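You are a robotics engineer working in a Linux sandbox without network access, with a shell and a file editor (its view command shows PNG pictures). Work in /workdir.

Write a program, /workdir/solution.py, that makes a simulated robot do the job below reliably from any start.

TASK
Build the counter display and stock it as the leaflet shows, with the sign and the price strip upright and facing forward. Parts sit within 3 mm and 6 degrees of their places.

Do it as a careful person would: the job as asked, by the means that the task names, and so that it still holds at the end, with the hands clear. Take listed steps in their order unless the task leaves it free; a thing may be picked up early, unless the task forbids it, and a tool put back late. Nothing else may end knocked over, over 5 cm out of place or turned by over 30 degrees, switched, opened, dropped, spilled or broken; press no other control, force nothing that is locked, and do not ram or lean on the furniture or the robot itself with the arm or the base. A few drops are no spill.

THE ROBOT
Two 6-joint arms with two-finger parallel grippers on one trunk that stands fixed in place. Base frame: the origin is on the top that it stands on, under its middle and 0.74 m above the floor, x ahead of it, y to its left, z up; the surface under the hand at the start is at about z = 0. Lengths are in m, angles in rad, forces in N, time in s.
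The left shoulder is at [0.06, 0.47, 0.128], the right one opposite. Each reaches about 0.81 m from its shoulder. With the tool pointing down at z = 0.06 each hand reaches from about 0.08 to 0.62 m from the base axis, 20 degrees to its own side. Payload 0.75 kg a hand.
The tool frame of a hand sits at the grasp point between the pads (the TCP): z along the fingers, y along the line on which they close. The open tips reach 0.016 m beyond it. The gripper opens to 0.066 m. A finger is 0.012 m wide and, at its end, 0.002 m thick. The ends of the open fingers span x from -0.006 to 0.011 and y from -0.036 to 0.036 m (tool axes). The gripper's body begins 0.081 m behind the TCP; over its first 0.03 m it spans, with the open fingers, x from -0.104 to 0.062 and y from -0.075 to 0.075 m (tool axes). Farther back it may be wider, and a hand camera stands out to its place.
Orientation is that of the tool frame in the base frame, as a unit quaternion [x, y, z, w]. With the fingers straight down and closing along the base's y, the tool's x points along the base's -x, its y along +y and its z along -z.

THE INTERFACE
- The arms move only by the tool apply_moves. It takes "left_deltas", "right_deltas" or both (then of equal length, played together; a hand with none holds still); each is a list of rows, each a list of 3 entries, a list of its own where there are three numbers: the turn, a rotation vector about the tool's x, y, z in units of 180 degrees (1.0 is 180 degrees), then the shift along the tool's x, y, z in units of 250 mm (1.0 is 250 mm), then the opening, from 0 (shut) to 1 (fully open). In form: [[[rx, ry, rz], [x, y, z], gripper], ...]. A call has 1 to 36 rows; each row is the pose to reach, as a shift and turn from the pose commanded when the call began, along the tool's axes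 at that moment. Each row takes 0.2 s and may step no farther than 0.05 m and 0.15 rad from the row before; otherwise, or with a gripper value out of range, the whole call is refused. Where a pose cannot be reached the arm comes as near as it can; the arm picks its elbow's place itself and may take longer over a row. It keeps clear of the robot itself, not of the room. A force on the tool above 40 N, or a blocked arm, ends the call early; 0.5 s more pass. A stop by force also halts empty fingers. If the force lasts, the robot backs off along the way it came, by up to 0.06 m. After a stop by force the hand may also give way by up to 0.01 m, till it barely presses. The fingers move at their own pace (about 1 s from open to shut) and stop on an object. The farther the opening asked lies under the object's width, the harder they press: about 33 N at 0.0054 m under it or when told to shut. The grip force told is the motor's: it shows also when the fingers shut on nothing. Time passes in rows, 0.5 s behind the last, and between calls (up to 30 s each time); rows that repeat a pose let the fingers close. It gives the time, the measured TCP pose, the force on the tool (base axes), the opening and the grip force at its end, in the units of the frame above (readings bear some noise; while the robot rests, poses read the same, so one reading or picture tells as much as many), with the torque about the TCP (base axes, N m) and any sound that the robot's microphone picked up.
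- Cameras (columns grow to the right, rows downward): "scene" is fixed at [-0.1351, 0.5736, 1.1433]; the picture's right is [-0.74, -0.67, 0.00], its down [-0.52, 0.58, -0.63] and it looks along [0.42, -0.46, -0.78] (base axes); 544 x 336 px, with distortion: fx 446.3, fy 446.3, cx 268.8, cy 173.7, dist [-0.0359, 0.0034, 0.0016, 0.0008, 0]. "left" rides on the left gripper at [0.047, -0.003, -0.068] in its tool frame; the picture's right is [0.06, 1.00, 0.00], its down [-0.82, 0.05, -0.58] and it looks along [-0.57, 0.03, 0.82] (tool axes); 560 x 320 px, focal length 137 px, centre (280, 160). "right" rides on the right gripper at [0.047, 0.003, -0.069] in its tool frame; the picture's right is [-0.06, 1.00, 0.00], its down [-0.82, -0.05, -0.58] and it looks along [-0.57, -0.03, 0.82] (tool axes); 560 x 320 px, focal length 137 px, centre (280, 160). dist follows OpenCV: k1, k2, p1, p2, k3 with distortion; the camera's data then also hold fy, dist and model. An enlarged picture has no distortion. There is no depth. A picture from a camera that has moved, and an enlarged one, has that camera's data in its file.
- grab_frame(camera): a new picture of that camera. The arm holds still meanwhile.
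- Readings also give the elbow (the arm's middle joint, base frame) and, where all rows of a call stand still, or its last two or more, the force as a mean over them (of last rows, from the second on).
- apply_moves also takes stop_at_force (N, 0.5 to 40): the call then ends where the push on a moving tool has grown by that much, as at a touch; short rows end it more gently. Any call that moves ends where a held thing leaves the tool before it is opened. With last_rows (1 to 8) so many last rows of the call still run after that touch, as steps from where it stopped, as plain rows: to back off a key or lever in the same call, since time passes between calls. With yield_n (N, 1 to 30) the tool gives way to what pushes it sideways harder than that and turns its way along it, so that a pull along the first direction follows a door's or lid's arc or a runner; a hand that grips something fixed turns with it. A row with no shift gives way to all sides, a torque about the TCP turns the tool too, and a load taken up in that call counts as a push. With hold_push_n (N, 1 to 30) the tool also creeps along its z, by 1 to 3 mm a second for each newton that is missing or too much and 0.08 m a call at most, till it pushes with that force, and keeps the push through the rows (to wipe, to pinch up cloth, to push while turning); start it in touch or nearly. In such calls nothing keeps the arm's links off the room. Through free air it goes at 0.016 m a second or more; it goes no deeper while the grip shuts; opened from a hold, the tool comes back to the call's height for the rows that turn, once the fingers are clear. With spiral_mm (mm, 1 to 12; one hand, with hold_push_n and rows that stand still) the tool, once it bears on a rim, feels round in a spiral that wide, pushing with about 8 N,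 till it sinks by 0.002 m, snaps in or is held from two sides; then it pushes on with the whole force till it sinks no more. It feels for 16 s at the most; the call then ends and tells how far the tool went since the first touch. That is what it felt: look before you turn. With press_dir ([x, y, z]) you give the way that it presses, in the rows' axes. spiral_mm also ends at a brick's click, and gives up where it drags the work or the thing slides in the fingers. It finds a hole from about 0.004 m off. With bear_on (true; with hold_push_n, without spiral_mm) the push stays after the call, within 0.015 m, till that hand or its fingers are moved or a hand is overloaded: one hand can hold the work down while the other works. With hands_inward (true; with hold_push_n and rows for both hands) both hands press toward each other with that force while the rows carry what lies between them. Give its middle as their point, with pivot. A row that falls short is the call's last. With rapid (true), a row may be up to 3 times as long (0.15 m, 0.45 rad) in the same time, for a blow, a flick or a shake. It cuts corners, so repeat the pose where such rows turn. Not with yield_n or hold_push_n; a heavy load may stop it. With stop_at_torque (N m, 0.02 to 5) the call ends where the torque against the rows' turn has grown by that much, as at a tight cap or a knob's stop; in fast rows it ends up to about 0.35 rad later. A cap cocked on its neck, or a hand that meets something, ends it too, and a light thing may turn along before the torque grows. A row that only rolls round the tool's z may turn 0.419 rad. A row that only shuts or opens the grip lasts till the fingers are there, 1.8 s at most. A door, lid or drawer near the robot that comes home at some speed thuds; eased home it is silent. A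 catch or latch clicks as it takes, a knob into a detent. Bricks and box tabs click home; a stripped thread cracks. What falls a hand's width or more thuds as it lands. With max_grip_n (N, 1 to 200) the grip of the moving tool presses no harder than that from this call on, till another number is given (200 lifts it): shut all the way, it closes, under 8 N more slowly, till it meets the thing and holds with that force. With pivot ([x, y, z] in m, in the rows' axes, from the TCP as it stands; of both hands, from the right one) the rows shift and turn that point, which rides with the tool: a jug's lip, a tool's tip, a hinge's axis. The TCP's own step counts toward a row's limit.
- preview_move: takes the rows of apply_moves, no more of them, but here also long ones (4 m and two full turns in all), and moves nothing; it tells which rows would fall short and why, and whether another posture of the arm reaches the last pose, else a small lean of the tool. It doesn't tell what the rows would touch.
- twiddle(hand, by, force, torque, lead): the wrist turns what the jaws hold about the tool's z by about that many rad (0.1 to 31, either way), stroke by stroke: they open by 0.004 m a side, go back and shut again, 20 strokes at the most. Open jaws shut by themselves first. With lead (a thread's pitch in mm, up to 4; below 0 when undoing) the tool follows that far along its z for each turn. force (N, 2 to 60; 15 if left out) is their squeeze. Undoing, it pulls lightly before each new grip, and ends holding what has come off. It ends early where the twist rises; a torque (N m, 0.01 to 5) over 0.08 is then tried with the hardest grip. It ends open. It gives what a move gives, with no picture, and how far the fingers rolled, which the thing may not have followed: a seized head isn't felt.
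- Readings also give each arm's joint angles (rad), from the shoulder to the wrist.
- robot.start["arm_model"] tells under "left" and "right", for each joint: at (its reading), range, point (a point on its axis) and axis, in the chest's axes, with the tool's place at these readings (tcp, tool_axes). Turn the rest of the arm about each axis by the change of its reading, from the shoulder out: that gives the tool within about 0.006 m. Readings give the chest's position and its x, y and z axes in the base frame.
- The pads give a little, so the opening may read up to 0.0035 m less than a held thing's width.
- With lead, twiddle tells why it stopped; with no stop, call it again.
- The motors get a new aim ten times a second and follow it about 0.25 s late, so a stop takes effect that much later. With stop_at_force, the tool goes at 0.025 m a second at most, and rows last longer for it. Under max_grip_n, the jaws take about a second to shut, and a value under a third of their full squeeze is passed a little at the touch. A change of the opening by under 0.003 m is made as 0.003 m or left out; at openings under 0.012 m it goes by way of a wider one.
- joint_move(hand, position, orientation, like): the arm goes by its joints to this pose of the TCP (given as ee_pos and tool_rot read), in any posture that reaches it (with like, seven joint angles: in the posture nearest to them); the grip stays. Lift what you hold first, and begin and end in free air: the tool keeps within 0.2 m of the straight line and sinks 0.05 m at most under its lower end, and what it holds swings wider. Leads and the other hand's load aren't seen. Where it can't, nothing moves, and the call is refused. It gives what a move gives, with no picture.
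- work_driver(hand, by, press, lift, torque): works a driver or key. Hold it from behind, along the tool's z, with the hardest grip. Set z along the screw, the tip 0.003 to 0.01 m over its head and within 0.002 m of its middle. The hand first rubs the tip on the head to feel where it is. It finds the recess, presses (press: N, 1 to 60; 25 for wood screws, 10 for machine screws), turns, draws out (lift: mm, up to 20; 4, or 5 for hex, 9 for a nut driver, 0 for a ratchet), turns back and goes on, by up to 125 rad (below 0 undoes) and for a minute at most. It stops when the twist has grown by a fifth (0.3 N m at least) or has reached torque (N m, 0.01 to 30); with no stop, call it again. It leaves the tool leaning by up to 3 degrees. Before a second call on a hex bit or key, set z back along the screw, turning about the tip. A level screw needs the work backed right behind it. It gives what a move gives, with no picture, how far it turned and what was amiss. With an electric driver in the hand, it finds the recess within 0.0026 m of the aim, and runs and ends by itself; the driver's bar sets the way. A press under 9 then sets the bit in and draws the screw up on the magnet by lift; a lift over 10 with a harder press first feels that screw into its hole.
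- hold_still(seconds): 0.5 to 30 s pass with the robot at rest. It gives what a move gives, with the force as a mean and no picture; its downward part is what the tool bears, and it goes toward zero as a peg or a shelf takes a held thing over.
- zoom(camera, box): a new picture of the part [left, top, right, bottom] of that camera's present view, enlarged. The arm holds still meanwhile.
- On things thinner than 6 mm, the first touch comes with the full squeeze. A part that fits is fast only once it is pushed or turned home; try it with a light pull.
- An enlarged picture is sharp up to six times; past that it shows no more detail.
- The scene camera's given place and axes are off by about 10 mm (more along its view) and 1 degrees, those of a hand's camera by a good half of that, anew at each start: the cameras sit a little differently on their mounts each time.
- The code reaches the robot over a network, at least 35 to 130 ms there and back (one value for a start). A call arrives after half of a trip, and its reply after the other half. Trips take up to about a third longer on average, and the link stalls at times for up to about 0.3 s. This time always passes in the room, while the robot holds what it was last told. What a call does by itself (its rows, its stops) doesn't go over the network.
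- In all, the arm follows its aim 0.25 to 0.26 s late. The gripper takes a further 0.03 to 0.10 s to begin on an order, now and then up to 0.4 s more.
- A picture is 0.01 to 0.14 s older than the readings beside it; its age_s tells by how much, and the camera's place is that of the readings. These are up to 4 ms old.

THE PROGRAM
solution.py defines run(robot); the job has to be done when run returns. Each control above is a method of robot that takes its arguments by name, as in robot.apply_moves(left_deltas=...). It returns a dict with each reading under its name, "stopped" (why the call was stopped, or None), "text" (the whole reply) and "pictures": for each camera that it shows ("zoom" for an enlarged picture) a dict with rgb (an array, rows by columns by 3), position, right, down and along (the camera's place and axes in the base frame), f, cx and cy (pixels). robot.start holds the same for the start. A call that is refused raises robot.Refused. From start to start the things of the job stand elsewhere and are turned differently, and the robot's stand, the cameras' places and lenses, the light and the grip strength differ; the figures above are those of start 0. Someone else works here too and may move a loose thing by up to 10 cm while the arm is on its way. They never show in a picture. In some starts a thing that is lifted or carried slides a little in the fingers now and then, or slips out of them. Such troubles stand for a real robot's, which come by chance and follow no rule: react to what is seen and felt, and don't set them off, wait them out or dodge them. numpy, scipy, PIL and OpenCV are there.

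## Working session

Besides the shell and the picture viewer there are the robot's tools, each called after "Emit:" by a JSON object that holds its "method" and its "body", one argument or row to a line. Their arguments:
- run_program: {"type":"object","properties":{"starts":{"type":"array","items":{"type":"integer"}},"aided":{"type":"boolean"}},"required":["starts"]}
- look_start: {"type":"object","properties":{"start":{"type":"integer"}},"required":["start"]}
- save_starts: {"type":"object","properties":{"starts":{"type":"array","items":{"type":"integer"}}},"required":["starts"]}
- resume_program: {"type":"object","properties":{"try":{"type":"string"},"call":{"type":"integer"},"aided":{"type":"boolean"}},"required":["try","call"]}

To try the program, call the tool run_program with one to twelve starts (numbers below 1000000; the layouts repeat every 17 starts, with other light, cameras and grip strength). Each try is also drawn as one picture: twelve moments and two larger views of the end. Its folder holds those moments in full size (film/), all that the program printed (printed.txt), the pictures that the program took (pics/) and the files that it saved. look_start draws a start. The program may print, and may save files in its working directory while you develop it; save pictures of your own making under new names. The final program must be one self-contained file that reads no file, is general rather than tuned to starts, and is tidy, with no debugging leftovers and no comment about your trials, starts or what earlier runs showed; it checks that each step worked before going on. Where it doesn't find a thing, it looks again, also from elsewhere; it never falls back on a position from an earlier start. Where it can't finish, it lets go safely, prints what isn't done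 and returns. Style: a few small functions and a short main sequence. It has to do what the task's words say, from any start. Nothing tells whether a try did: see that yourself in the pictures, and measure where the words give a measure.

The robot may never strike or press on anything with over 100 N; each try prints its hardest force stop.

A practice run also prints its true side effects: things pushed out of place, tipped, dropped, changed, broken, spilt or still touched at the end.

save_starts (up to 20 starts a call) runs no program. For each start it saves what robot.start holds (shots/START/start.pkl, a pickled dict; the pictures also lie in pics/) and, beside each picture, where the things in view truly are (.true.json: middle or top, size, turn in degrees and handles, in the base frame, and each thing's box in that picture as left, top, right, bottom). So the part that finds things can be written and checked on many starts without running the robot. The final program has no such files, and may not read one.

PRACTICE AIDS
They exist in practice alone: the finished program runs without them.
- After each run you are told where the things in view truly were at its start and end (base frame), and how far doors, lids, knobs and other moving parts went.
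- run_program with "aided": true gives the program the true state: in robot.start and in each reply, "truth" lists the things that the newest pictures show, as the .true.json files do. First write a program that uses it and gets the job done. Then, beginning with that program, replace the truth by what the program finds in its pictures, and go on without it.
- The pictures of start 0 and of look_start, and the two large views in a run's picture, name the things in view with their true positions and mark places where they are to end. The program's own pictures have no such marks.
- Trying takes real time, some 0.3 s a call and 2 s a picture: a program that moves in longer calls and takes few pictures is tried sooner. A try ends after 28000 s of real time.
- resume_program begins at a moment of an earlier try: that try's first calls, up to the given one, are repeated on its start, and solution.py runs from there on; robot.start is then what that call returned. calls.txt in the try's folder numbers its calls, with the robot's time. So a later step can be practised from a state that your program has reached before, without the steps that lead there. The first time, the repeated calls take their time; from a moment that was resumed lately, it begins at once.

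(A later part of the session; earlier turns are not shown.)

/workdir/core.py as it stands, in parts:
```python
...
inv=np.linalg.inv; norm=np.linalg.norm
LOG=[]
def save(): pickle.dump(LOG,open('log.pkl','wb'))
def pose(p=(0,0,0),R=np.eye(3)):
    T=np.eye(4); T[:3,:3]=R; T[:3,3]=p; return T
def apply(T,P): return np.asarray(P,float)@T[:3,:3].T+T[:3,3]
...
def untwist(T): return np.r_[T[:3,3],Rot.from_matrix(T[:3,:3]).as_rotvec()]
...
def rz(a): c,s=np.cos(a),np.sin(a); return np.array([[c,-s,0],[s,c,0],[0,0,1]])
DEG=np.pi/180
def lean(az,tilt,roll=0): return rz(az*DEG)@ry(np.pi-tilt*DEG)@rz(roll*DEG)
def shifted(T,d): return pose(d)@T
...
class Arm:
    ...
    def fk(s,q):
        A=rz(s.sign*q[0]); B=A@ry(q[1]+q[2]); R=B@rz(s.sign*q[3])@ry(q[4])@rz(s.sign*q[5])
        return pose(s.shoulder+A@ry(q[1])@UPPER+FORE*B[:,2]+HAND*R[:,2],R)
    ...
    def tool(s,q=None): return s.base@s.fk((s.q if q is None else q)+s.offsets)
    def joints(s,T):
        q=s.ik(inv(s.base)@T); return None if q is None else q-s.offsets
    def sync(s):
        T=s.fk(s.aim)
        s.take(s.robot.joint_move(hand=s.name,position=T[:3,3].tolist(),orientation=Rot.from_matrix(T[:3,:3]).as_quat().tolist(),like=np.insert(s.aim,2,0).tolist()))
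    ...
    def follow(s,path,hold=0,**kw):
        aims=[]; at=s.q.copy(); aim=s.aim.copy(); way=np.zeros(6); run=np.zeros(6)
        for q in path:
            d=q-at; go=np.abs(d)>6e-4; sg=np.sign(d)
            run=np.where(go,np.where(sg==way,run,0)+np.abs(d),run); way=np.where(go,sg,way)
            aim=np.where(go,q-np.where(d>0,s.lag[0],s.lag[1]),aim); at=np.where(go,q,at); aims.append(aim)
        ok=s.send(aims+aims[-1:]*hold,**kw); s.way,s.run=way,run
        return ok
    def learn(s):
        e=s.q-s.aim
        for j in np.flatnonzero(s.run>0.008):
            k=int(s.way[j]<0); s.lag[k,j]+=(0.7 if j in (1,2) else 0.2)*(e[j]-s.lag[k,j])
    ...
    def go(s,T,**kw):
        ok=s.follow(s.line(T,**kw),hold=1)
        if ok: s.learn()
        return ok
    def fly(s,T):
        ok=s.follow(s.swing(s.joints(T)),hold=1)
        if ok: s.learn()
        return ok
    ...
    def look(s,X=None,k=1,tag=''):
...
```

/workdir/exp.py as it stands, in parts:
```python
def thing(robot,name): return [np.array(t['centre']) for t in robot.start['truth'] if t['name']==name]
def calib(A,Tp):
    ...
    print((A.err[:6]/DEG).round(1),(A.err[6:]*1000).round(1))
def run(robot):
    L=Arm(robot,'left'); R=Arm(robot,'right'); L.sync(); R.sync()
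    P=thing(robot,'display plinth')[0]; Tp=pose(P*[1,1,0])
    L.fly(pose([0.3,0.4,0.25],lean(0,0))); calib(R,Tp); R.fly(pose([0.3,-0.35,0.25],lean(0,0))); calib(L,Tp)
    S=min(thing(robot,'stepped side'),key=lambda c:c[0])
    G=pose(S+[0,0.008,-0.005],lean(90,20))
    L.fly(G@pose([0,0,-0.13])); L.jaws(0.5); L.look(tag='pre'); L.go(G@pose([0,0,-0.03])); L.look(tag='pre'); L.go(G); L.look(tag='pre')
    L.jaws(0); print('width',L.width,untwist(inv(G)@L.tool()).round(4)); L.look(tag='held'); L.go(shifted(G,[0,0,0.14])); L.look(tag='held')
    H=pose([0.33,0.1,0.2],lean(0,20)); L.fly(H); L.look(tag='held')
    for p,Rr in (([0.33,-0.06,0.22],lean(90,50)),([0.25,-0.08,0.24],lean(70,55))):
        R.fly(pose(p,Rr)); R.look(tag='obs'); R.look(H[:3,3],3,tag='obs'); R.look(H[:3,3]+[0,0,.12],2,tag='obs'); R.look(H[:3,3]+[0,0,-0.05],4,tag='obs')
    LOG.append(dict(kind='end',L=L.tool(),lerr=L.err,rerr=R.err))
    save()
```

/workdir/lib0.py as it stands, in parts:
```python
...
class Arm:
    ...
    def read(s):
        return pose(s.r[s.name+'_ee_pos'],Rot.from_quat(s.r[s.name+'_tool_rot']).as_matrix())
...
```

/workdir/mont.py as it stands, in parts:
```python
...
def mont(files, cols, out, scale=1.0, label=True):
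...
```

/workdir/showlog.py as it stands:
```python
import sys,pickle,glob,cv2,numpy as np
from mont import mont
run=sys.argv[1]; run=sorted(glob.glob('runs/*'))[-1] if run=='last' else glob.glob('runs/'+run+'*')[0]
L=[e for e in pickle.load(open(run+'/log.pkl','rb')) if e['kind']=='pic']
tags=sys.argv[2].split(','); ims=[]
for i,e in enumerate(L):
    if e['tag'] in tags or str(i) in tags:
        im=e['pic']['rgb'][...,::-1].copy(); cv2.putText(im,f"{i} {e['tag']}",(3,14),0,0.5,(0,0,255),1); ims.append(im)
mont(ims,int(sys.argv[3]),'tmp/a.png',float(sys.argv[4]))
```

```bash
cd /workdir && ls runs/* | head -80; cat runs/008_start13/printed.txt | tail -30; cat shots/13/pics/000_scene.true.json | head -c 5000; cat mont.py; cat rect.py; cat dry.py
```

```text
runs/002_start9:
calls.txt
film
film.png
pics
printed.txt
solution.py

runs/003_start9:
pics

runs/004_start13:
calls.txt
film
film.png
pics
printed.txt
solution.py

runs/004_start7:
calls.txt
film
film.png
pics
printed.txt
solution.py

runs/005_start7:
calls.txt
film
film.png
log.pkl
pics
printed.txt
solution.py

runs/006_start13:
calls.txt
film
film.png
log.pkl
pics
printed.txt
solution.py

runs/007_start13:
calls.txt
film
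film.png
log.pkl
pics
printed.txt
solution.py

runs/008_start13:
calls.txt
film
film.png
log.pkl
pics
printed.txt
solution.py
right 415 424 [  7.4  -4.8 -14.1] [-1.8 -0.9  2.2]
right 230 424 [-3.6  0.9 -1.5] [1.1 0.4 0.1]
right 333 424 [-1.2  1.7 -2.5] [ 0.7  0.7 -0. ]
right 249 434 [ 4.1  0.6 -1.4] [ 0.1 -0.3 -0.2]
right 378 427 [1.7 3.4 0.3] [ 0.7 -0.2 -0.1]
right 365 390 [ 0.4 -0.4 -1.6] [-0.1  0.1  0.1]
right 268 283 [-3.4  0.3  1.4] [0.  0.7 0.4]
[-0.1  1.1 -1.  -1.6 -0.9  1.6] [ -8.6   3.8  -0.7   4.9  -4.9  -6.1   1.5   1.9 -15.8   5.1   1.    4.3]
left 412 424 [ 2.5 -5.3 10.7] [-0.8 -1.7  1.3]
left 305 424 [3.6 2.8 2. ] [0.2 0.2 0.2]
left 407 424 [ 1.6 -1.2 -0.7] [ 0.2 -0.1 -0.1]
left 266 434 [ 0.3  1.8 -0.3] [0.5 0.1 0.1]
left 400 427 [-1.2  1.5 -0.1] [0.3 0.2 0.1]
left 340 344 [-1.4 -1.9 -2.9] [-0.4  0.2  0.1]
left 279 279 [-1.2  0.6 -0.6] [0.  0.1 0.1]
[ 0.   0.6 -0.8 -0.5 -0.5 -2.1] [-4.4 -2.6 -0.6 -2.4  0.4  2.9  4.6 -2.4 10.1  1.6 -1.3  3.5]
width 0.0048 [-0.0003 -0.0006  0.0004 -0.0007  0.0014 -0.    ]
{"time_s": 0.0, "things": [{"name": "stepped side", "centre": [0.301, 0.261, 0.076], "size": [0.006, 0.122, 0.144], "yaw": 0.0, "tilt": 0, "foot_top_z": [0.005, 0.148], "box": [184, 72, 211, 126]}, {"name": "stepped side", "centre": [0.371, 0.261, 0.076], "size": [0.006, 0.122, 0.144], "yaw": 0.0, "tilt": 0, "foot_top_z": [0.005, 0.148], "box": [207, 74, 229, 117]}, {"name": "blue header sign", "centre": [0.441, 0.265, 0.047], "size": [0.23, 0.004, 0.085], "yaw": -90.0, "tilt": 0, "foot_top_z": [0.004, 0.089], "box": [220, 77, 255, 117]}, {"name": "yellow price strip", "centre": [0.241, 0.265, 0.022], "size": [0.18, 0.004, 0.036], "yaw": -90.0, "tilt": 0, "foot_top_z": [0.004, 0.04], "box": [169, 100, 197, 139]}, {"name": "white step board", "centre": [0.224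, -0.284, 0.007], "size": [0.242, 0.048, 0.014], "yaw": -93.0, "tilt": 0, "foot_top_z": [0.0, 0.014], "box": [287, 271, 316, 303]}, {"name": "green step board", "centre": [0.307, -0.345, 0.007], "size": [0.242, 0.048, 0.014], "yaw": -91.0, "tilt": 0, "foot_top_z": [0.0, 0.014], "box": [307, 230, 361, 303]}, {"name": "red balm jar", "centre": [0.08, -0.274, 0.017], "size": [0.036, 0.036, 0.034], "yaw": -157.0, "tilt": 0, "foot_top_z": [0.0, 0.034], "box": [219, 273, 235, 293]}, {"name": "sealed spray", "centre": [0.574, 0.037, 0.039], "size": [0.03, 0.03, 0.078], "yaw": 55.0, "tilt": 0, "foot_top_z": [0.0, 0.078], "box": [305, 106, 314, 127]}, {"name": "orange balm jar", "centre": [0.448, 0.027, 0.017], "size": [0.036, 0.036, 0.034], "yaw": 4.0, "tilt": 0, "foot_top_z": [0.0, 0.034]}, {"name": "sealed spray", "centre": [0.443, -0.234, 0.039], "size": [0.03, 0.03, 0.078], "yaw": -64.0, "tilt": 0, "foot_top_z": [0.0, 0.078], "box": [327, 184, 340, 206]}, {"name": "teal balm jar", "centre": [0.435, -0.488, 0.017], "size": [0.036, 0.036, 0.034], "yaw": 34.0, "tilt": 0, "foot_top_z": [0.0, 0.034], "box": [390, 263, 409, 282]}, {"name": "sealed spray", "centre": [0.462, 0.099, 0.039], "size": [0.03, 0.03, 0.078], "yaw": -90.0, "tilt": 0, "foot_top_z": [0.0, 0.078]}, {"name": "purple balm jar", "centre": [0.456, -0.173, 0.017], "size": [0.036, 0.036, 0.034], "yaw": -83.0, "tilt": 0, "foot_top_z": [0.0, 0.034], "box": [316, 173, 330, 190]}, {"name": "sealed spray", "centre": [0.4, -0.414, 0.039], "size": [0.03, 0.03, 0.078], "yaw": -135.0, "tilt": 0, "foot_top_z": [0.0, 0.078], "box": [360, 243, 376, 265]}, {"name": "display plinth", "centre": [0.316, -0.02, 0.01], "size": [0.25, 0.152, 0.02], "yaw": -90.0, "tilt": 0, "foot_top_z": [0.0, 0.02], "box": [208, 132, 299, 200]}, {"name":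 "display leaflet", "centre": [0.594, -0.339, 0.133], "size": [0.42, 0.193, 0.265], "yaw": -89.0, "tilt": 0, "foot_top_z": [0.0, 0.265], "box": [323, 79, 527, 280]}]}import sys, cv2, numpy as np
def mont(files, cols, out, scale=1.0, label=True):
    ims=[]
    for f in files:
        im=cv2.imread(f) if isinstance(f,str) else f
        im=cv2.resize(im,None,fx=scale,fy=scale,interpolation=cv2.INTER_CUBIC if scale>1 else cv2.INTER_AREA)
        if label and isinstance(f,str): cv2.putText(im,f[-40:],(3,12),0,0.4,(0,0,255),1)
        ims.append(im)
    h=max(i.shape[0] for i in ims); w=max(i.shape[1] for i in ims)
    rows=(len(ims)+cols-1)//cols
    M=np.zeros((rows*h,cols*w,3),np.uint8)
    for k,i in enumerate(ims):
        M[k//cols*h:k//cols*h+i.shape[0],k%cols*w:k%cols*w+i.shape[1]]=i
    cv2.imwrite(out,M)
if __name__=='__main__':
    mont(sys.argv[4:],int(sys.argv[2]),sys.argv[1],float(sys.argv[3]))
from core import *
def rectify(e,F,ur,vr,res,grid=0.01):
    """F: frame whose x is picture right and z is picture up"""
    p=e['pic']; us=np.arange(ur[0],ur[1],res); vs=np.arange(vr[1],vr[0],-res)
    X=np.stack(np.broadcast_arrays(us[None,:],0,vs[:,None]),-1); Pc=apply(inv(e['T'])@F,X)
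    uv=([p['cx'],p['cy']]+p['f']*Pc[...,:2]/Pc[...,2:]-0.5).astype(np.float32)
    im=cv2.remap(p['rgb'],uv[...,0],uv[...,1],cv2.INTER_CUBIC)[...,::-1].copy(); g=im.copy()
    for u in np.arange(np.ceil(ur[0]/grid)*grid,ur[1],grid):
        x=int(round((u-ur[0])/res)); cv2.line(g,(x,0),(x,len(vs)),(255,0,0),1); cv2.putText(im,'%d'%round(u*1000),(x+2,12),0,0.4,(0,0,255),1)
    for v in np.arange(np.ceil(vr[0]/grid)*grid,vr[1],grid):
        y=int(round((vr[1]-v)/res)); cv2.line(g,(0,y),(len(us),y),(255,0,0),1); cv2.putText(im,'%d'%round(v*1000),(2,y-2),0,0.4,(0,0,255),1)
    return cv2.addWeighted(im,0.7,g,0.3,0)
import pickle,json,sys,numpy as np,runpy
class Fake:
    def __init__(s,n):
        s.start=pickle.load(open(f'shots/{n}/start.pkl','rb')); s.start['truth']=json.load(open(f'shots/{n}/pics/000_scene.true.json'))['things']; s.n=0
    def apply_moves(s,**k):
        for a in k:
            if a.endswith('deltas'): assert len(k[a])<=36,len(k[a])
        s.n+=1; return s.start
    def grab_frame(s,camera): return s.start
    def zoom(s,camera,box): return {'pictures':{'zoom':s.start['pictures'][camera]}}
f=Fake(int(sys.argv[1])); runpy.run_path('solution.py')['run'](f); print('calls',f.n)
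```

View /workdir/start0/pics/000_scene.png

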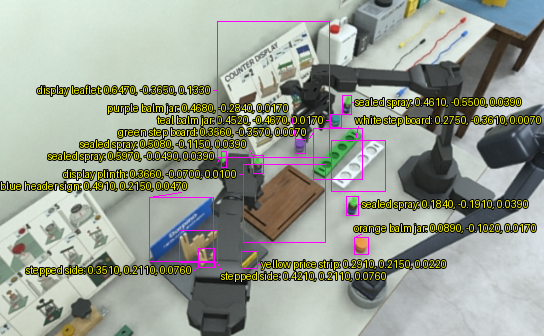

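```bash
cd /workdir && python3 showlog.py 008 0,2,7,14,16,17,18,19,20,21,22,23 3 1 && cat runs/008_start13/calls.txt | tail -12
```

```text
44 80.1 s apply_moves
45 80.2 s grab_frame
46 86.1 s apply_moves
47 86.2 s grab_frame
48 86.3 s zoom
49 86.4 s zoom
50 86.5 s zoom
51 88.2 s apply_moves
52 88.3 s grab_frame
53 88.4 s zoom
54 88.5 s zoom
55 88.6 s zoom
```

View /workdir/tmp/a.png

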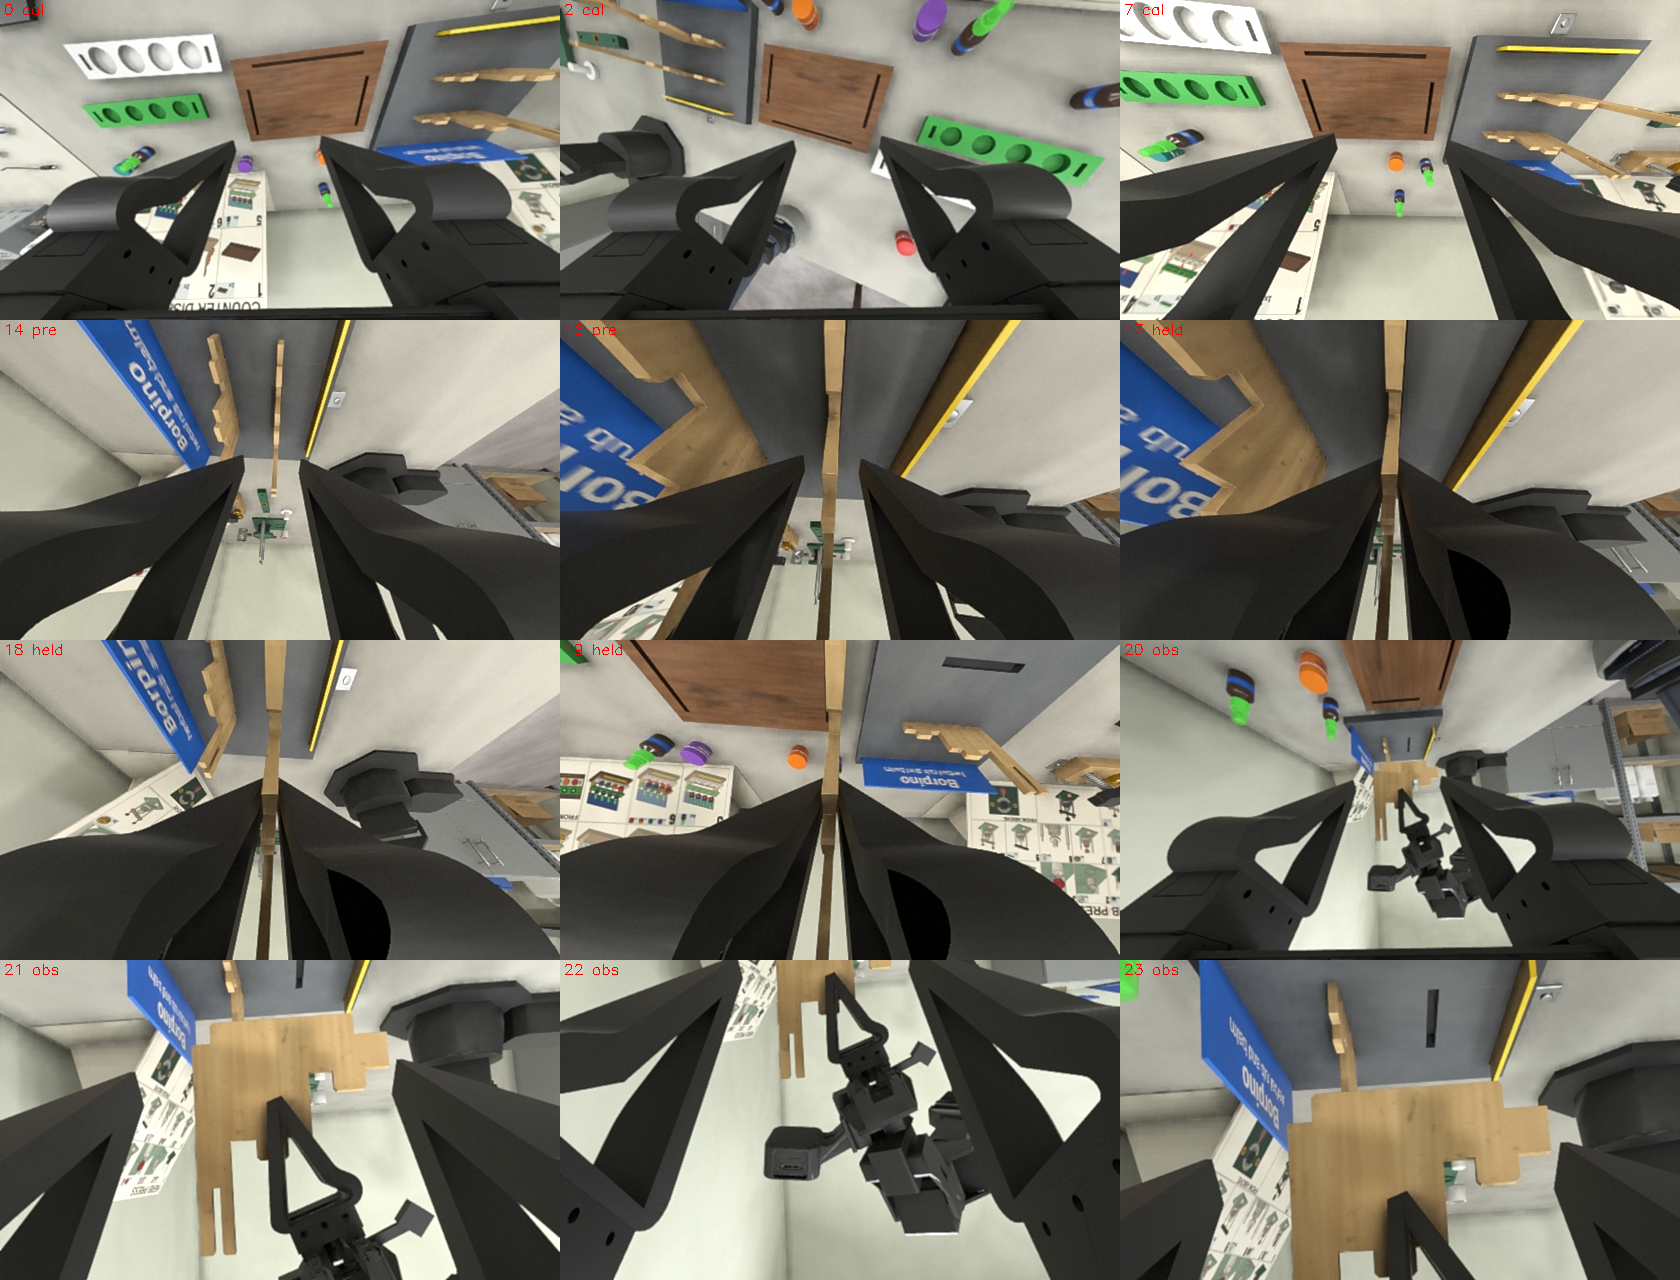

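```bash
cd /workdir && mkdir -p old && cp core.py vis2.py exp.py old/ && python3 - <<'E'
s=open('exp.py').read()
s=s[:s.index('def run(robot)')]+'''
def run(robot):
    L=Arm(robot,'left'); R=Arm(robot,'right'); L.sync(); R.sync()
    P=thing(robot,'display plinth')[0]; Tp=pose(P*[1,1,0])
    L.fly(pose([0.3,0.5,0.3],lean(0,0)))
    # pole probing
    out=[]
    for z in (0.03,0.1,0.2,0.3,0.4):
      for az,tilt,roll in ((0,0,0),(0,0,90),(0,45,0),(90,60,0),(0,0,170)):
        R.aim=R.aim.copy(); A=inv(R.fk(R.aim))
        Ts=[pose([0.36,-0.1,0.3],lean(az,tilt,roll)),pose([0.36,-0.0,z],lean(az,tilt,roll))]+[pose([x,0,z],lean(az,tilt,roll)) for x in np.arange(0.34,0.0,-0.01)]
        rows=[]
        for T in Ts:
            x=untwist(A@T); rows.append([(x[3:]/np.pi).tolist(),(x[:3]/0.25).tolist(),1.0])
        try: r=robot.preview_move(right_deltas=rows); out.append((z,az,tilt,roll,r['text']))
        except robot.Refused as e: out.append((z,az,tilt,roll,'REF '+str(e)))
    LOG.append(dict(kind='pole',out=out))
    calib(R,Tp)
    J=thing(robot,'red balm jar')[0]; S=min(thing(robot,'sealed spray'),key=lambda c:c[1]); W=thing(robot,'white step board')[0]; G=thing(robot,'green step board')[0]
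    def aim_at(X,az,tilt,d):
        Rr=lean(az,tilt); ray=Rr@[-0.25,0,1]; ray/=norm(ray); return pose(X-ray*d-Rr@R.eye[:3,3],Rr)
    for X,az,tilt,d,tag in ((S,30,45,0.2,'spray'),(S,0,20,0.22,'spray'),(W,20,15,0.16,'white'),(G,20,15,0.16,'green'),(thing(robot,'purple balm jar')[0],45,45,0.2,'jar')):
        R.fly(pose([0.3,-0.25,0.25],lean(az,tilt))); R.go(aim_at(X,az,tilt,d)); R.look(tag=tag); R.look(X,3 if tag in('white','green') else 5,tag=tag)
        if tag in('white','green'): R.look(X,1.6,tag=tag)
        R.go(pose([0.3,-0.25,0.25],lean(az,tilt)))
    # repeatability
    T=pose(P+[0.02,-0.105,0.09],lean(0,25)); R.fly(shifted(T,[0,0,0.05])); R.go(T); qt=R.joints(T)
    for mode in range(3):
        print('mode',mode)
        for k in range(7):
            if mode==0: up=R.joints(shifted(T,[0,0,0.006]))
            else:
                up=R.joints(shifted(T,[0,0,0.012])); up=qt+np.where(up>qt,1,-1)*np.maximum(abs(up-qt),0.012)
            R.follow([up],hold=1); R.follow([up+(qt-up)*f for f in ((0.5,1) if mode<2 else (0.25,0.5,0.7,0.85,0.95,1))],hold=1)
            if k>=3: R.learn()
            e=R.tool()@inv(T); print((R.tool()[:3,3]-T[:3,3]).round(5)*1000,((R.q-qt)*1000).round(1))
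    save()
'''
open('exp.py','w').write(s)
E
cat core.py vis2.py exp.py > solution.py
```

```text
(no output)
```

Emit:
{"method": "run_program", "body": {
  "starts": [13],
  "aided": true
}}

```text
start 13: the program ran to its end; ended at 129 s after 113 calls; force stops 0; side effects: none; picture: runs/009_start13/film.png
truly, at the start (base frame, m): stepped side middle [0.301, 0.261, 0.076], turned 0.0 degrees; stepped side middle [0.371, 0.261, 0.076], turned 0.0 degrees; blue header sign middle [0.441, 0.265, 0.047], turned -90.0 degrees; yellow price strip middle [0.241, 0.265, 0.022], turned -90.0 degrees; white step board middle [0.224, -0.284, 0.007], turned -93.0 degrees; green step board middle [0.307, -0.345, 0.007], turned -91.0 degrees; red balm jar middle [0.08, -0.274, 0.017], turned -157.0 degrees; sealed spray middle [0.574, 0.037, 0.039], turned 55.0 degrees; orange balm jar middle [0.448, 0.027, 0.017], turned 4.0 degrees; sealed spray middle [0.443, -0.234, 0.039], turned -64.0 degrees; teal balm jar middle [0.435, -0.488, 0.017], turned 34.0 degrees; sealed spray middle [0.462, 0.099, 0.039], turned -90.0 degrees; purple balm jar middle [0.456, -0.173, 0.017], turned -83.0 degrees; sealed spray middle [0.4, -0.414, 0.039], turned -135.0 degrees; display plinth middle [0.316, -0.02, 0.01], turned -90.0 degrees; display leaflet middle [0.594, -0.339, 0.133], turned -89.0 degrees
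truly, at the end (base frame, m): stepped side middle [0.301, 0.261, 0.076], turned 0.0 degrees; stepped side middle [0.371, 0.261, 0.076], turned 0.0 degrees; blue header sign middle [0.441, 0.265, 0.047], turned -90.0 degrees; yellow price strip middle [0.241, 0.265, 0.022], turned -90.0 degrees; white step board middle [0.224, -0.284, 0.007], turned -93.0 degrees; green step board middle [0.307, -0.345, 0.007], turned -91.0 degrees; red balm jar middle [0.08, -0.274, 0.017], turned -157.0 degrees; sealed spray middle [0.574, 0.037, 0.039], turned 55.0 degrees; orange balm jar middle [0.448, 0.027, 0.017], turned 4.0 degrees; sealed spray middle [0.443, -0.234, 0.039], turned -64.0 degrees; teal balm jar middle [0.435, -0.488, 0.017], turned 34.0 degrees; sealed spray middle [0.462, 0.099, 0.039], turned -90.0 degrees; purple balm jar middle [0.456, -0.173, 0.017], turned -83.0 degrees; sealed spray middle [0.4, -0.414, 0.039], turned -135.0 degrees; display plinth middle [0.316, -0.02, 0.01], turned -90.0 degrees; spindle middle [0.436, 0.6, 0.048], turned 90.0 degrees
right 417 424 [  7.4  -5.  -14.4] [-1.8 -0.9  2.2]
right 239 424 [-5.   0.4 -1.6] [1.  0.6 0.3]
right 319 424 [2.9 4.5 0.5] [ 0.4 -0.3 -0.3]
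right 231 434 [ 3.6  0.6 -1.5] [ 0.1 -0.4 -0.2]
right 378 427 [ 1.6  1.7 -0.6] [ 0.4 -0.3 -0.2]
right 350 385 [ 0.  -1.6 -2.5] [-0.4 -0.   0. ]
right 286 308 [-2.3 -0.1  1.1] [-0.1  0.5  0.4]
[ 0.2  0.9 -0.7 -1.5 -1.1  1.9] [ -6.5   1.6  -0.5  -2.   -5.5  -4.2   0.8   1.4 -14.8   5.5   2.7   6.4]
mode 0
[ 0.46  0.44 -0.3 ] [-0.3  3.4 -4.2  0.6  2.8 -4.2]
[-0.72  1.39 -0.94] [ 3.3  4.8 -4.1  0.2  2.6  4.1]
[ 0.15  0.2  -2.18] [-1.3  4.3  0.7  2.3 -3.9 -1.4]
[ 0.73  0.25 -1.76] [-0.3  4.9 -0.3 -3.4 -2.9  4.6]
[-1.    1.04 -1.19] [ 3.2  4.3 -2.6  0.7  2.6 -2.3]
[-0.96 -0.05 -1.73] [ 1.9  3.7 -0.   0.7  2.9  2.4]
[-0.63  0.03 -1.86] [ 1.4  4.2 -0.1  0.3  1.5 -2.5]
mode 1
[-0.46 -0.11 -2.47] [ 2.   3.   5.2 -5.4 -5.5  5.5]
[-0.45  0.11 -1.82] [ 2.2  2.4  3.8 -5.1 -4.1  7.4]
[-0.14  0.04 -2.01] [ 1.   5.7 -1.5 -1.2  2.2  2.8]
[-1.26  0.4  -2.97] [ 3.8  5.3  2.9 -3.1 -2.   2.7]
[-0.13  0.52 -1.15] [ 1.6  4.2 -2.1 -1.6  1.6  4.5]
[-0.14  1.04 -0.3 ] [ 2.1  3.6 -4.1 -1.1  2.8  5.7]
[-0.62  0.   -1.77] [ 1.8  3.8  0.4 -1.1  1.2  2.7]
mode 2
[-0.56 -1.04 -2.5 ] [-1.9  3.7  1.4  6.   1.7 -2.4]
[-0.33 -0.56 -1.63] [-0.3  3.4 -0.2  1.9  2.8 -4.2]
[-0.02 -1.08 -1.62] [-0.8  3.7 -0.4  0.5  4.7  0.6]
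[-0.02 -1.38 -1.69] [-2.4  2.2  1.4  3.4  2.2 -2.4]
[-0.31 -0.71 -1.54] [-2.2  1.8  1.1  6.1  0.2 -4.2]
[ 0.56 -0.58 -0.81] [-2.   1.7  0.   0.6 -0.  -1.6]
[ 0.14 -0.42 -0.49] [-0.3  0.6  1.  -1.3 -0.1  2.6]
```

```bash
cd /workdir && python3 - <<'E'
import pickle,re
L=pickle.load(open('runs/009_start13/log.pkl','rb'))
for e in L:
    if e['kind']=='pole':
        for o in e['out']: print(o[:4],o[4][:420].replace('\n',' | '))
E
python3 showlog.py 009 spray,white,green,jar 3 1
```

```text
(0.03, 0, 0, 0) right hand would fall short: row 21, 22, 23, 24, 25, 26, 27, 28, 29, 30, 31, 32, 33, 34, 35, 36 (row 21: the arm would meet the robot's body; short by 0.01 m and 0.0 rad; no clear posture reaches the last pose from here)
(0.03, 0, 0, 90) right hand would fall short: row 21, 22, 23, 24, 25, 26, 27, 28, 29, 30, 31, 32, 33, 34, 35, 36 (row 21: the arm would meet the robot's body; short by 0.01 m and 0.0 rad; no clear posture reaches the last pose from here)
(0.03, 0, 45, 0) right hand would fall short: row 7, 8, 9, 10, 11, 12, 13, 14, 15, 16, 17, 18, 19, 20, 21, 22, 23, 24, 25, 26, 27, 28, 29, 30, 31, 32, 33, 34, 35, 36 (row 7: the arm would meet the robot's body; short by 0.012 m and 0.0 rad; no clear posture reaches the last pose from here)
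(0.03, 90, 60, 0) right hand would fall short: row 25, 26, 27, 28, 29, 30, 31, 32, 33, 34, 35, 36 (row 25: the arm would meet the robot's body; short by 0.01 m and 0.0 rad; no clear posture reaches the last pose from here)
(0.03, 0, 0, 170) right hand would fall short: row 1, 2, 3, 4, 5, 6, 7, 8, 9, 10, 11, 12, 13, 14, 15, 16, 17, 18, 19, 20, 21, 22, 23, 24, 25, 26, 27, 28, 29, 30, 31, 32, 33, 34, 35, 36 (row 1: joint 6 at its end (1 is at the shoulder); short by 0.025 m and 0.785 rad; no clear posture reaches the last pose from here)
(0.1, 0, 0, 0) right hand would fall short: row 21, 22, 23, 24, 25, 26, 27, 28, 29, 30, 31, 32, 33, 34, 35, 36 (row 21: the arm would meet the robot's body; short by 0.01 m and 0.0 rad; no clear posture reaches the last pose from here)
(0.1, 0, 0, 90) right hand would fall short: row 21, 22, 23, 24, 25, 26, 27, 28, 29, 30, 31, 32, 33, 34, 35, 36 (row 21: the arm would meet the robot's body; short by 0.01 m and 0.0 rad; no clear posture reaches the last pose from here)
(0.1, 0, 45, 0) right hand would fall short: row 7, 8, 9, 10, 11, 12, 13, 14, 15, 16, 17, 18, 19, 20, 21, 22, 23, 24, 25, 26, 27, 28, 29, 30, 31, 32, 33, 34, 35, 36 (row 7: the arm would meet the robot's body; short by 0.012 m and 0.0 rad; no clear posture reaches the last pose from here)
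(0.1, 90, 60, 0) right hand would fall short: row 25, 26, 27, 28, 29, 30, 31, 32, 33, 34, 35, 36 (row 25: the arm would meet the robot's body; short by 0.01 m and 0.0 rad; no clear posture reaches the last pose from here)
(0.1, 0, 0, 170) right hand would fall short: row 1, 2, 3, 4, 5, 6, 7, 8, 9, 10, 11, 12, 13, 14, 15, 16, 17, 18, 19, 20, 21, 22, 23, 24, 25, 26, 27, 28, 29, 30, 31, 32, 33, 34, 35, 36 (row 1: joint 6 at its end (1 is at the shoulder); short by 0.025 m and 0.785 rad; no clear posture reaches the last pose from here)
(0.2, 0, 0, 0) right hand would fall short: row 2, 3, 21, 22, 23, 24, 25, 26, 27, 28, 29, 30, 31, 32, 33, 34, 35, 36 (row 2: the arm is stretched; short by 0.082 m and 0.0 rad; no clear posture reaches the last pose from here)
(0.2, 0, 0, 90) right hand would fall short: row 2, 3, 21, 22, 23, 24, 25, 26, 27, 28, 29, 30, 31, 32, 33, 34, 35, 36 (row 2: the arm is stretched; short by 0.071 m and 0.0 rad; no clear posture reaches the last pose from here)
(0.2, 0, 45, 0) right hand would fall short: row 7, 8, 9, 10, 11, 12, 13, 14, 15, 16, 17, 18, 19, 20, 21, 22, 23, 24, 25, 26, 27, 28, 29, 30, 31, 32, 33, 34, 35, 36 (row 7: the arm would meet the robot's body; short by 0.011 m and 0.0 rad; no clear posture reaches the last pose from here)
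(0.2, 90, 60, 0) right hand would fall short: row 25, 26, 27, 28, 29, 30, 31, 32, 33, 34, 35, 36 (row 25: the arm would meet the robot's body; short by 0.01 m and 0.0 rad; no clear posture reaches the last pose from here)
(0.2, 0, 0, 170) right hand would fall short: row 1, 2, 3, 4, 5, 6, 7, 8, 9, 10, 11, 12, 13, 14, 15, 16, 17, 18, 19, 20, 21, 22, 23, 24, 25, 26, 27, 28, 29, 30, 31, 32, 33, 34, 35, 36 (row 1: joint 6 at its end (1 is at the shoulder); short by 0.025 m and 0.785 rad; no clear posture reaches the last pose from here)
(0.3, 0, 0, 0) right hand would fall short: row 2, 3, 4, 5, 6, 7, 8, 9, 10, 11, 12, 13, 14, 15, 16, 17, 18, 19, 20, 21, 22, 23, 24, 25, 26, 27, 28, 29, 30, 31, 32, 33, 34, 35, 36 (row 2: joint 5 at its end (1 is at the shoulder); short by 0.097 m and 0.0 rad; no clear posture reaches the last pose from here)
(0.3, 0, 0, 90) right hand would fall short: row 2, 3, 4, 5, 6, 7, 8, 9, 10, 11, 12, 13, 14, 15, 16, 17, 18, 19, 20, 21, 22, 23, 24, 25, 26, 27, 28, 29, 30, 31, 32, 33, 34, 35, 36 (row 2: joint 5 at its end (1 is at the shoulder); short by 0.096 m and 0.0 rad; no clear posture reaches the last pose from here)
(0.3, 0, 45, 0) right hand would fall short: row 7, 8, 9, 10, 11, 12, 13, 14, 15, 16, 17, 18, 19, 20, 21, 22, 23, 24, 25, 26, 27, 28, 29, 30, 31, 32, 33, 34, 35, 36 (row 7: the arm would meet the robot's body; short by 0.011 m and 0.0 rad; no clear posture reaches the last pose from here)
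(0.3, 90, 60, 0) right hand would fall short: row 25, 26, 27, 28, 29, 30, 31, 32, 33, 34, 35, 36 (row 25: the arm would meet the robot's body; short by 0.01 m and 0.0 rad; no clear posture reaches the last pose from here)
(0.3, 0, 0, 170) right hand would fall short: row 1, 2, 3, 4, 5, 6, 7, 8, 9, 10, 11, 12, 13, 14, 15, 16, 17, 18, 19, 20, 21, 22, 23, 24, 25, 26, 27, 28, 29, 30, 31, 32, 33, 34, 35, 36 (row 1: joint 6 at its end (1 is at the shoulder); short by 0.025 m and 0.785 rad; no clear posture reaches the last pose from here)
(0.4, 0, 0, 0) right hand would fall short: row 2, 3, 4, 5, 6, 7, 8, 9, 10, 11, 12, 13, 14, 15, 16, 17, 18, 19, 20, 21, 22, 23, 24, 25, 26, 27, 28, 29, 30, 31, 32, 33, 34, 35, 36 (row 2: joint 5 at its end (1 is at the shoulder); short by 0.14 m and 0.0 rad; no clear posture reaches the last pose from here)
(0.4, 0, 0, 90) right hand would fall short: row 2, 3, 4, 5, 6, 7, 8, 9, 10, 11, 12, 13, 14, 15, 16, 17, 18, 19, 20, 21, 22, 23, 24, 25, 26, 27, 28, 29, 30, 31, 32, 33, 34, 35, 36 (row 2: joint 5 at its end (1 is at the shoulder); short by 0.14 m and 0.0 rad; no clear posture reaches the last pose from here)
(0.4, 0, 45, 0) right hand would fall short: row 2, 3, 4, 5, 6, 7, 8, 9, 10, 11, 12, 13, 14, 15, 16, 17, 18, 19, 20, 21, 22, 23, 24, 25, 26, 27, 28, 29, 30, 31, 32, 33, 34, 35, 36 (row 2: the arm is stretched; short by 0.042 m and 0.0 rad; no clear posture reaches the last pose from here)
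(0.4, 90, 60, 0) right hand would fall short: row 25, 26, 27, 28, 29, 30, 31, 32, 33, 34, 35, 36 (row 25: the arm would meet the robot's body; short by 0.01 m and 0.0 rad; no clear posture reaches the last pose from here)
(0.4, 0, 0, 170) right hand would fall short: row 1, 2, 3, 4, 5, 6, 7, 8, 9, 10, 11, 12, 13, 14, 15, 16, 17, 18, 19, 20, 21, 22, 23, 24, 25, 26, 27, 28, 29, 30, 31, 32, 33, 34, 35, 36 (row 1: joint 6 at its end (1 is at the shoulder); short by 0.025 m and 0.785 rad; no clear posture reaches the last pose from here)
```

View /workdir/tmp/a.png

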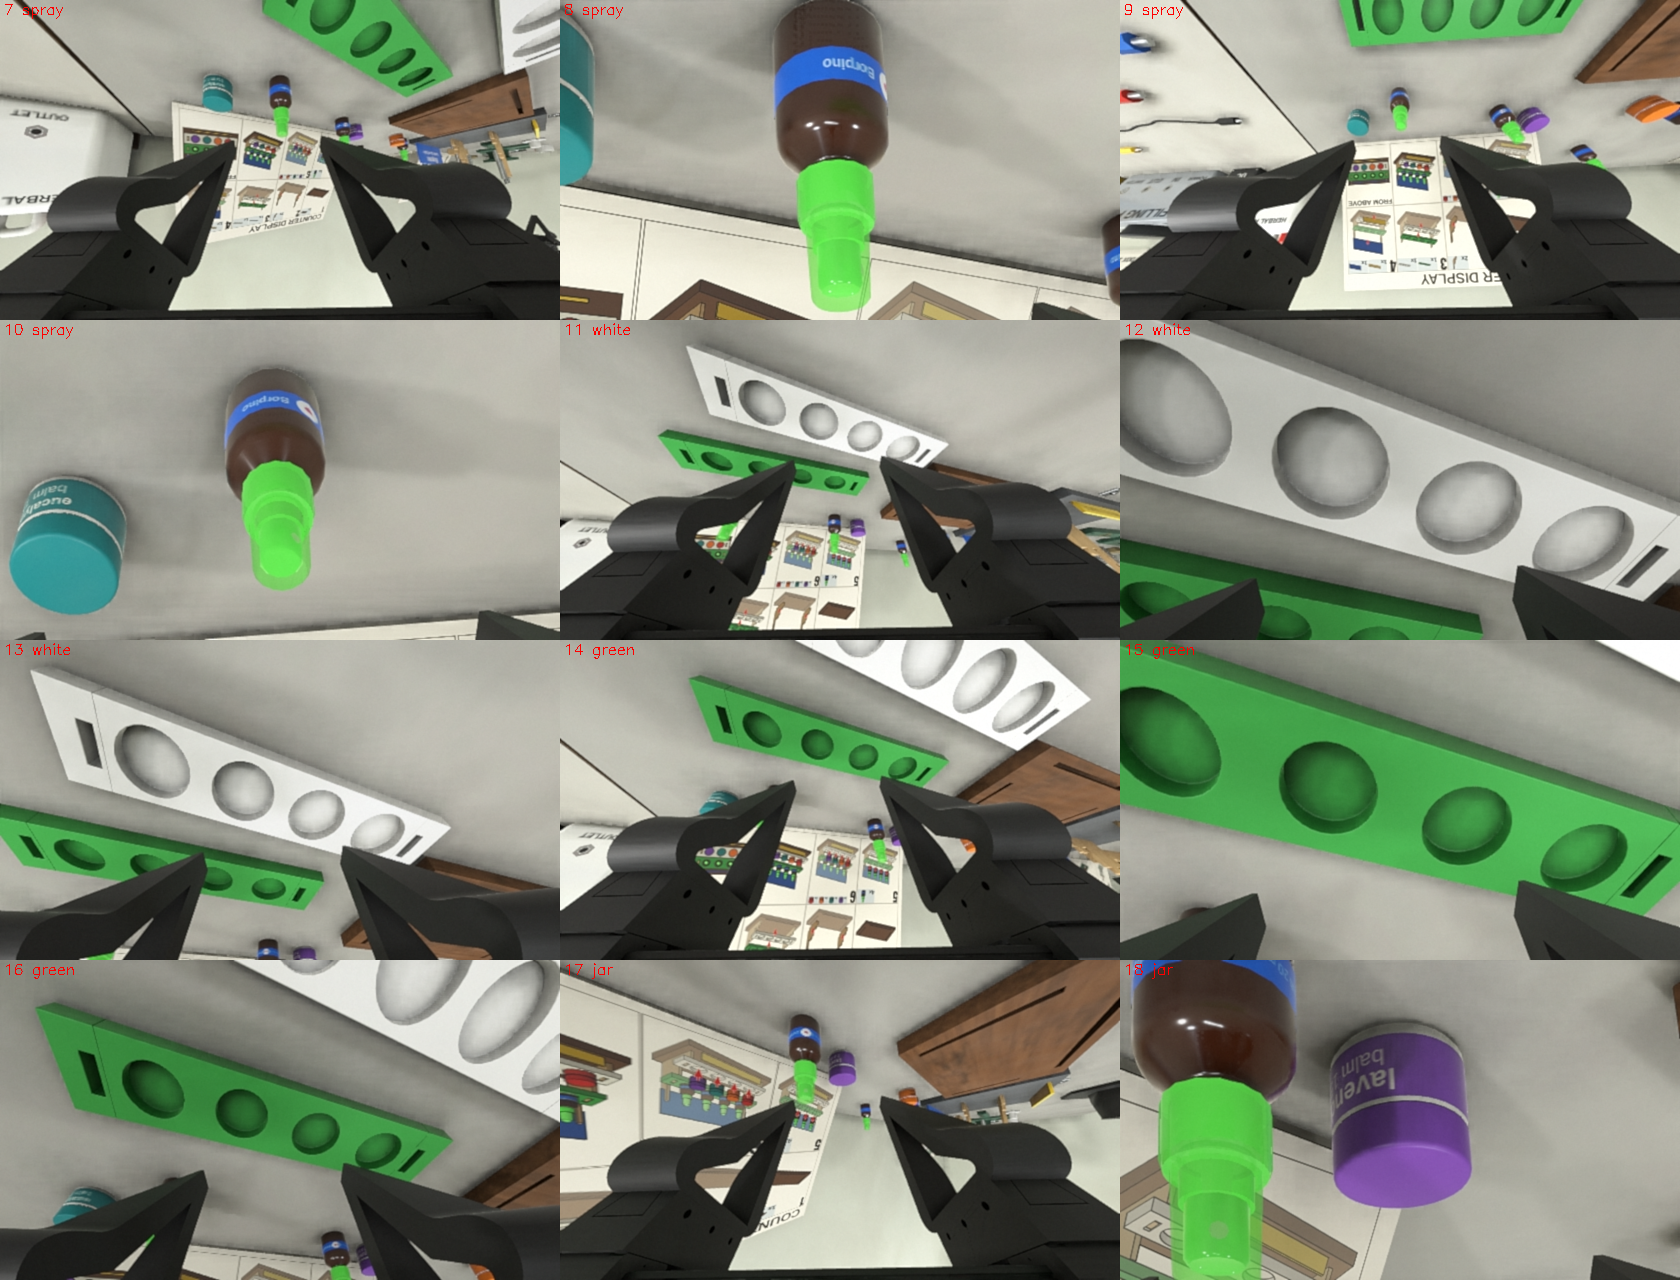

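```bash
cd /workdir && cat > tmp/prof.py <<'E'
exec(open('core.py').read()+open('vis2.py').read())
from mont import mont
np.set_printoptions(precision=3,suppress=True,linewidth=200)
L=[e for e in pickle.load(open('runs/009_start13/log.pkl','rb')) if e['kind']=='pic']
for e in L[:12]+L[14:15]+L[17:18]: print(e['tag'],e['white'])
def draw(i,circles,X,shift=(0,0)):
    e=L[i]; p=e['pic']; im=cv2.resize(p['rgb'][...,::-1],None,fx=2,fy=2,interpolation=cv2.INTER_CUBIC)
    a=np.linspace(0,2*np.pi,40)
    for r,z in circles:
        P=apply(inv(e['T']),X+np.stack([r*np.cos(a),r*np.sin(a),0*a+z],1)/1000); uv=2*([p['cx'],p['cy']]+p['f']*P[:,:2]/P[:,2:]+shift)
        for u in uv: cv2.circle(im,(int(u[0]),int(u[1])),1,(0,0,255),-1)
    return im
S=np.array([.4,-.414,0]); 
sp=[(15,0),(15,16),(15,28),(15,38),(10,47),(10,61),(7,78)]
W=np.array([.224,-.284,0])+rz(-93*DEG)@[0.025,0,0]; G=np.array([.307,-.345,0])+rz(-91*DEG)@[0.025,0,0]
ims=[draw(8,sp,S)[:,300:800],draw(10,sp,S)[:,300:800],draw(18,[(18,0),(18,22),(18,34)],np.array([.456,-.173,0]))[:,300:800],draw(12,[(19,14),(19,8)],W)[:,200:700],draw(15,[(16,14),(16,8)],G)[:,200:700]]
mont(ims,3,'tmp/a.png',1)
E
PYTHONPATH=. python3 tmp/prof.py
```

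```text
Traceback (most recent call last):
  File "/workdir/tmp/prof.py", line 1, in <module>
    exec(open('core.py').read()+open('vis2.py').read())
    ~~~~^^^^^^^^^^^^^^^^^^^^^^^^^^^^^^^^^^^^^^^^^^^^^^^
  File "<string>", line 2, in <module>
ModuleNotFoundError: No module named 'cv2'
```

View /workdir/tmp/a.png

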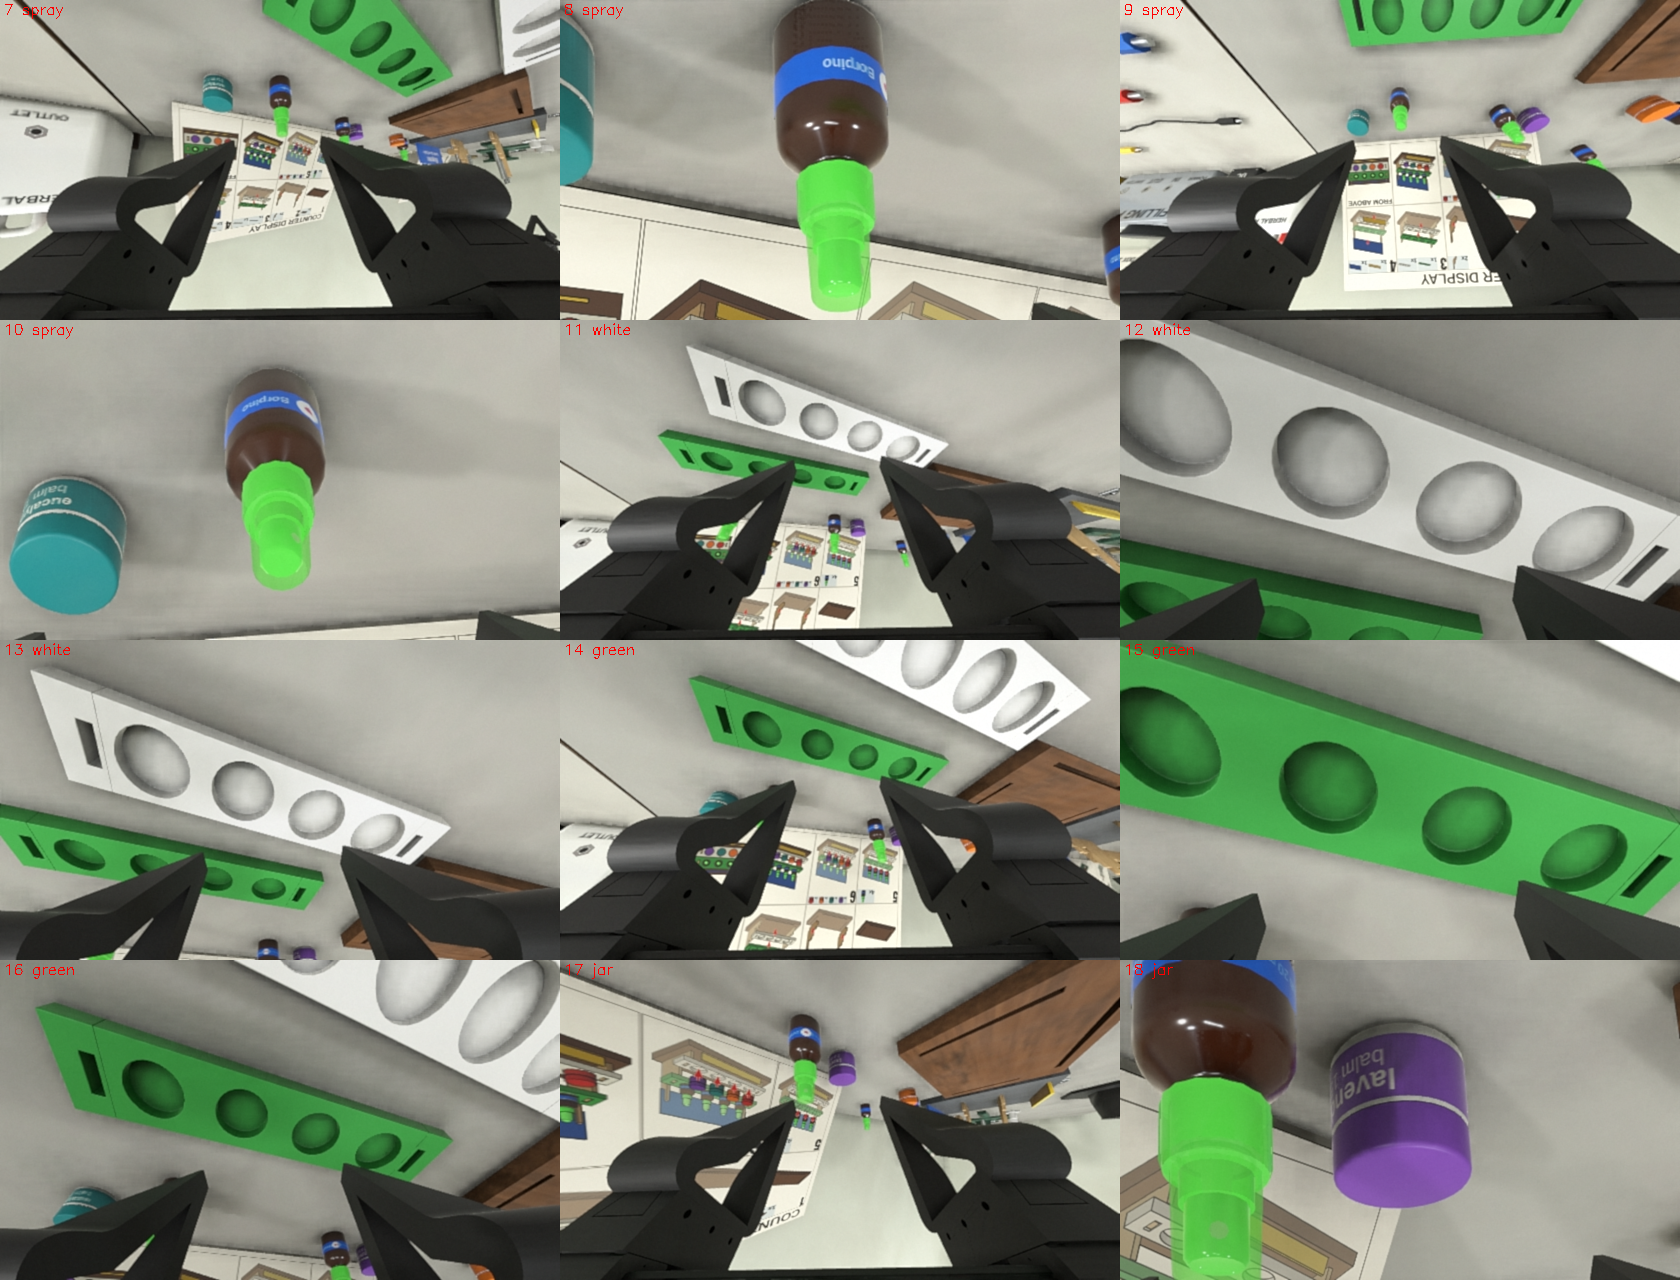

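```bash
cd /workdir && echo $PYTHONPATH && python3 - < tmp/prof.py
```

```text
cal [ 0.005 -0.055  5.279]
cal [ 0.005 -0.056  5.305]
cal [ 0.006 -0.063  5.24 ]
cal [ 0.003 -0.072  5.272]
cal [ 0.006 -0.061  5.247]
cal [ 0.006 -0.059  5.267]
cal [ 0.007 -0.055  5.256]
spray [ 0.004 -0.065  5.198]
spray [ 0.004 -0.065  5.198]
spray [ 0.004 -0.063  5.304]
spray [ 0.004 -0.063  5.304]
white [ 0.005 -0.056  5.248]
green [-0.    -0.049  5.276]
jar [ 0.01  -0.066  5.198]
```

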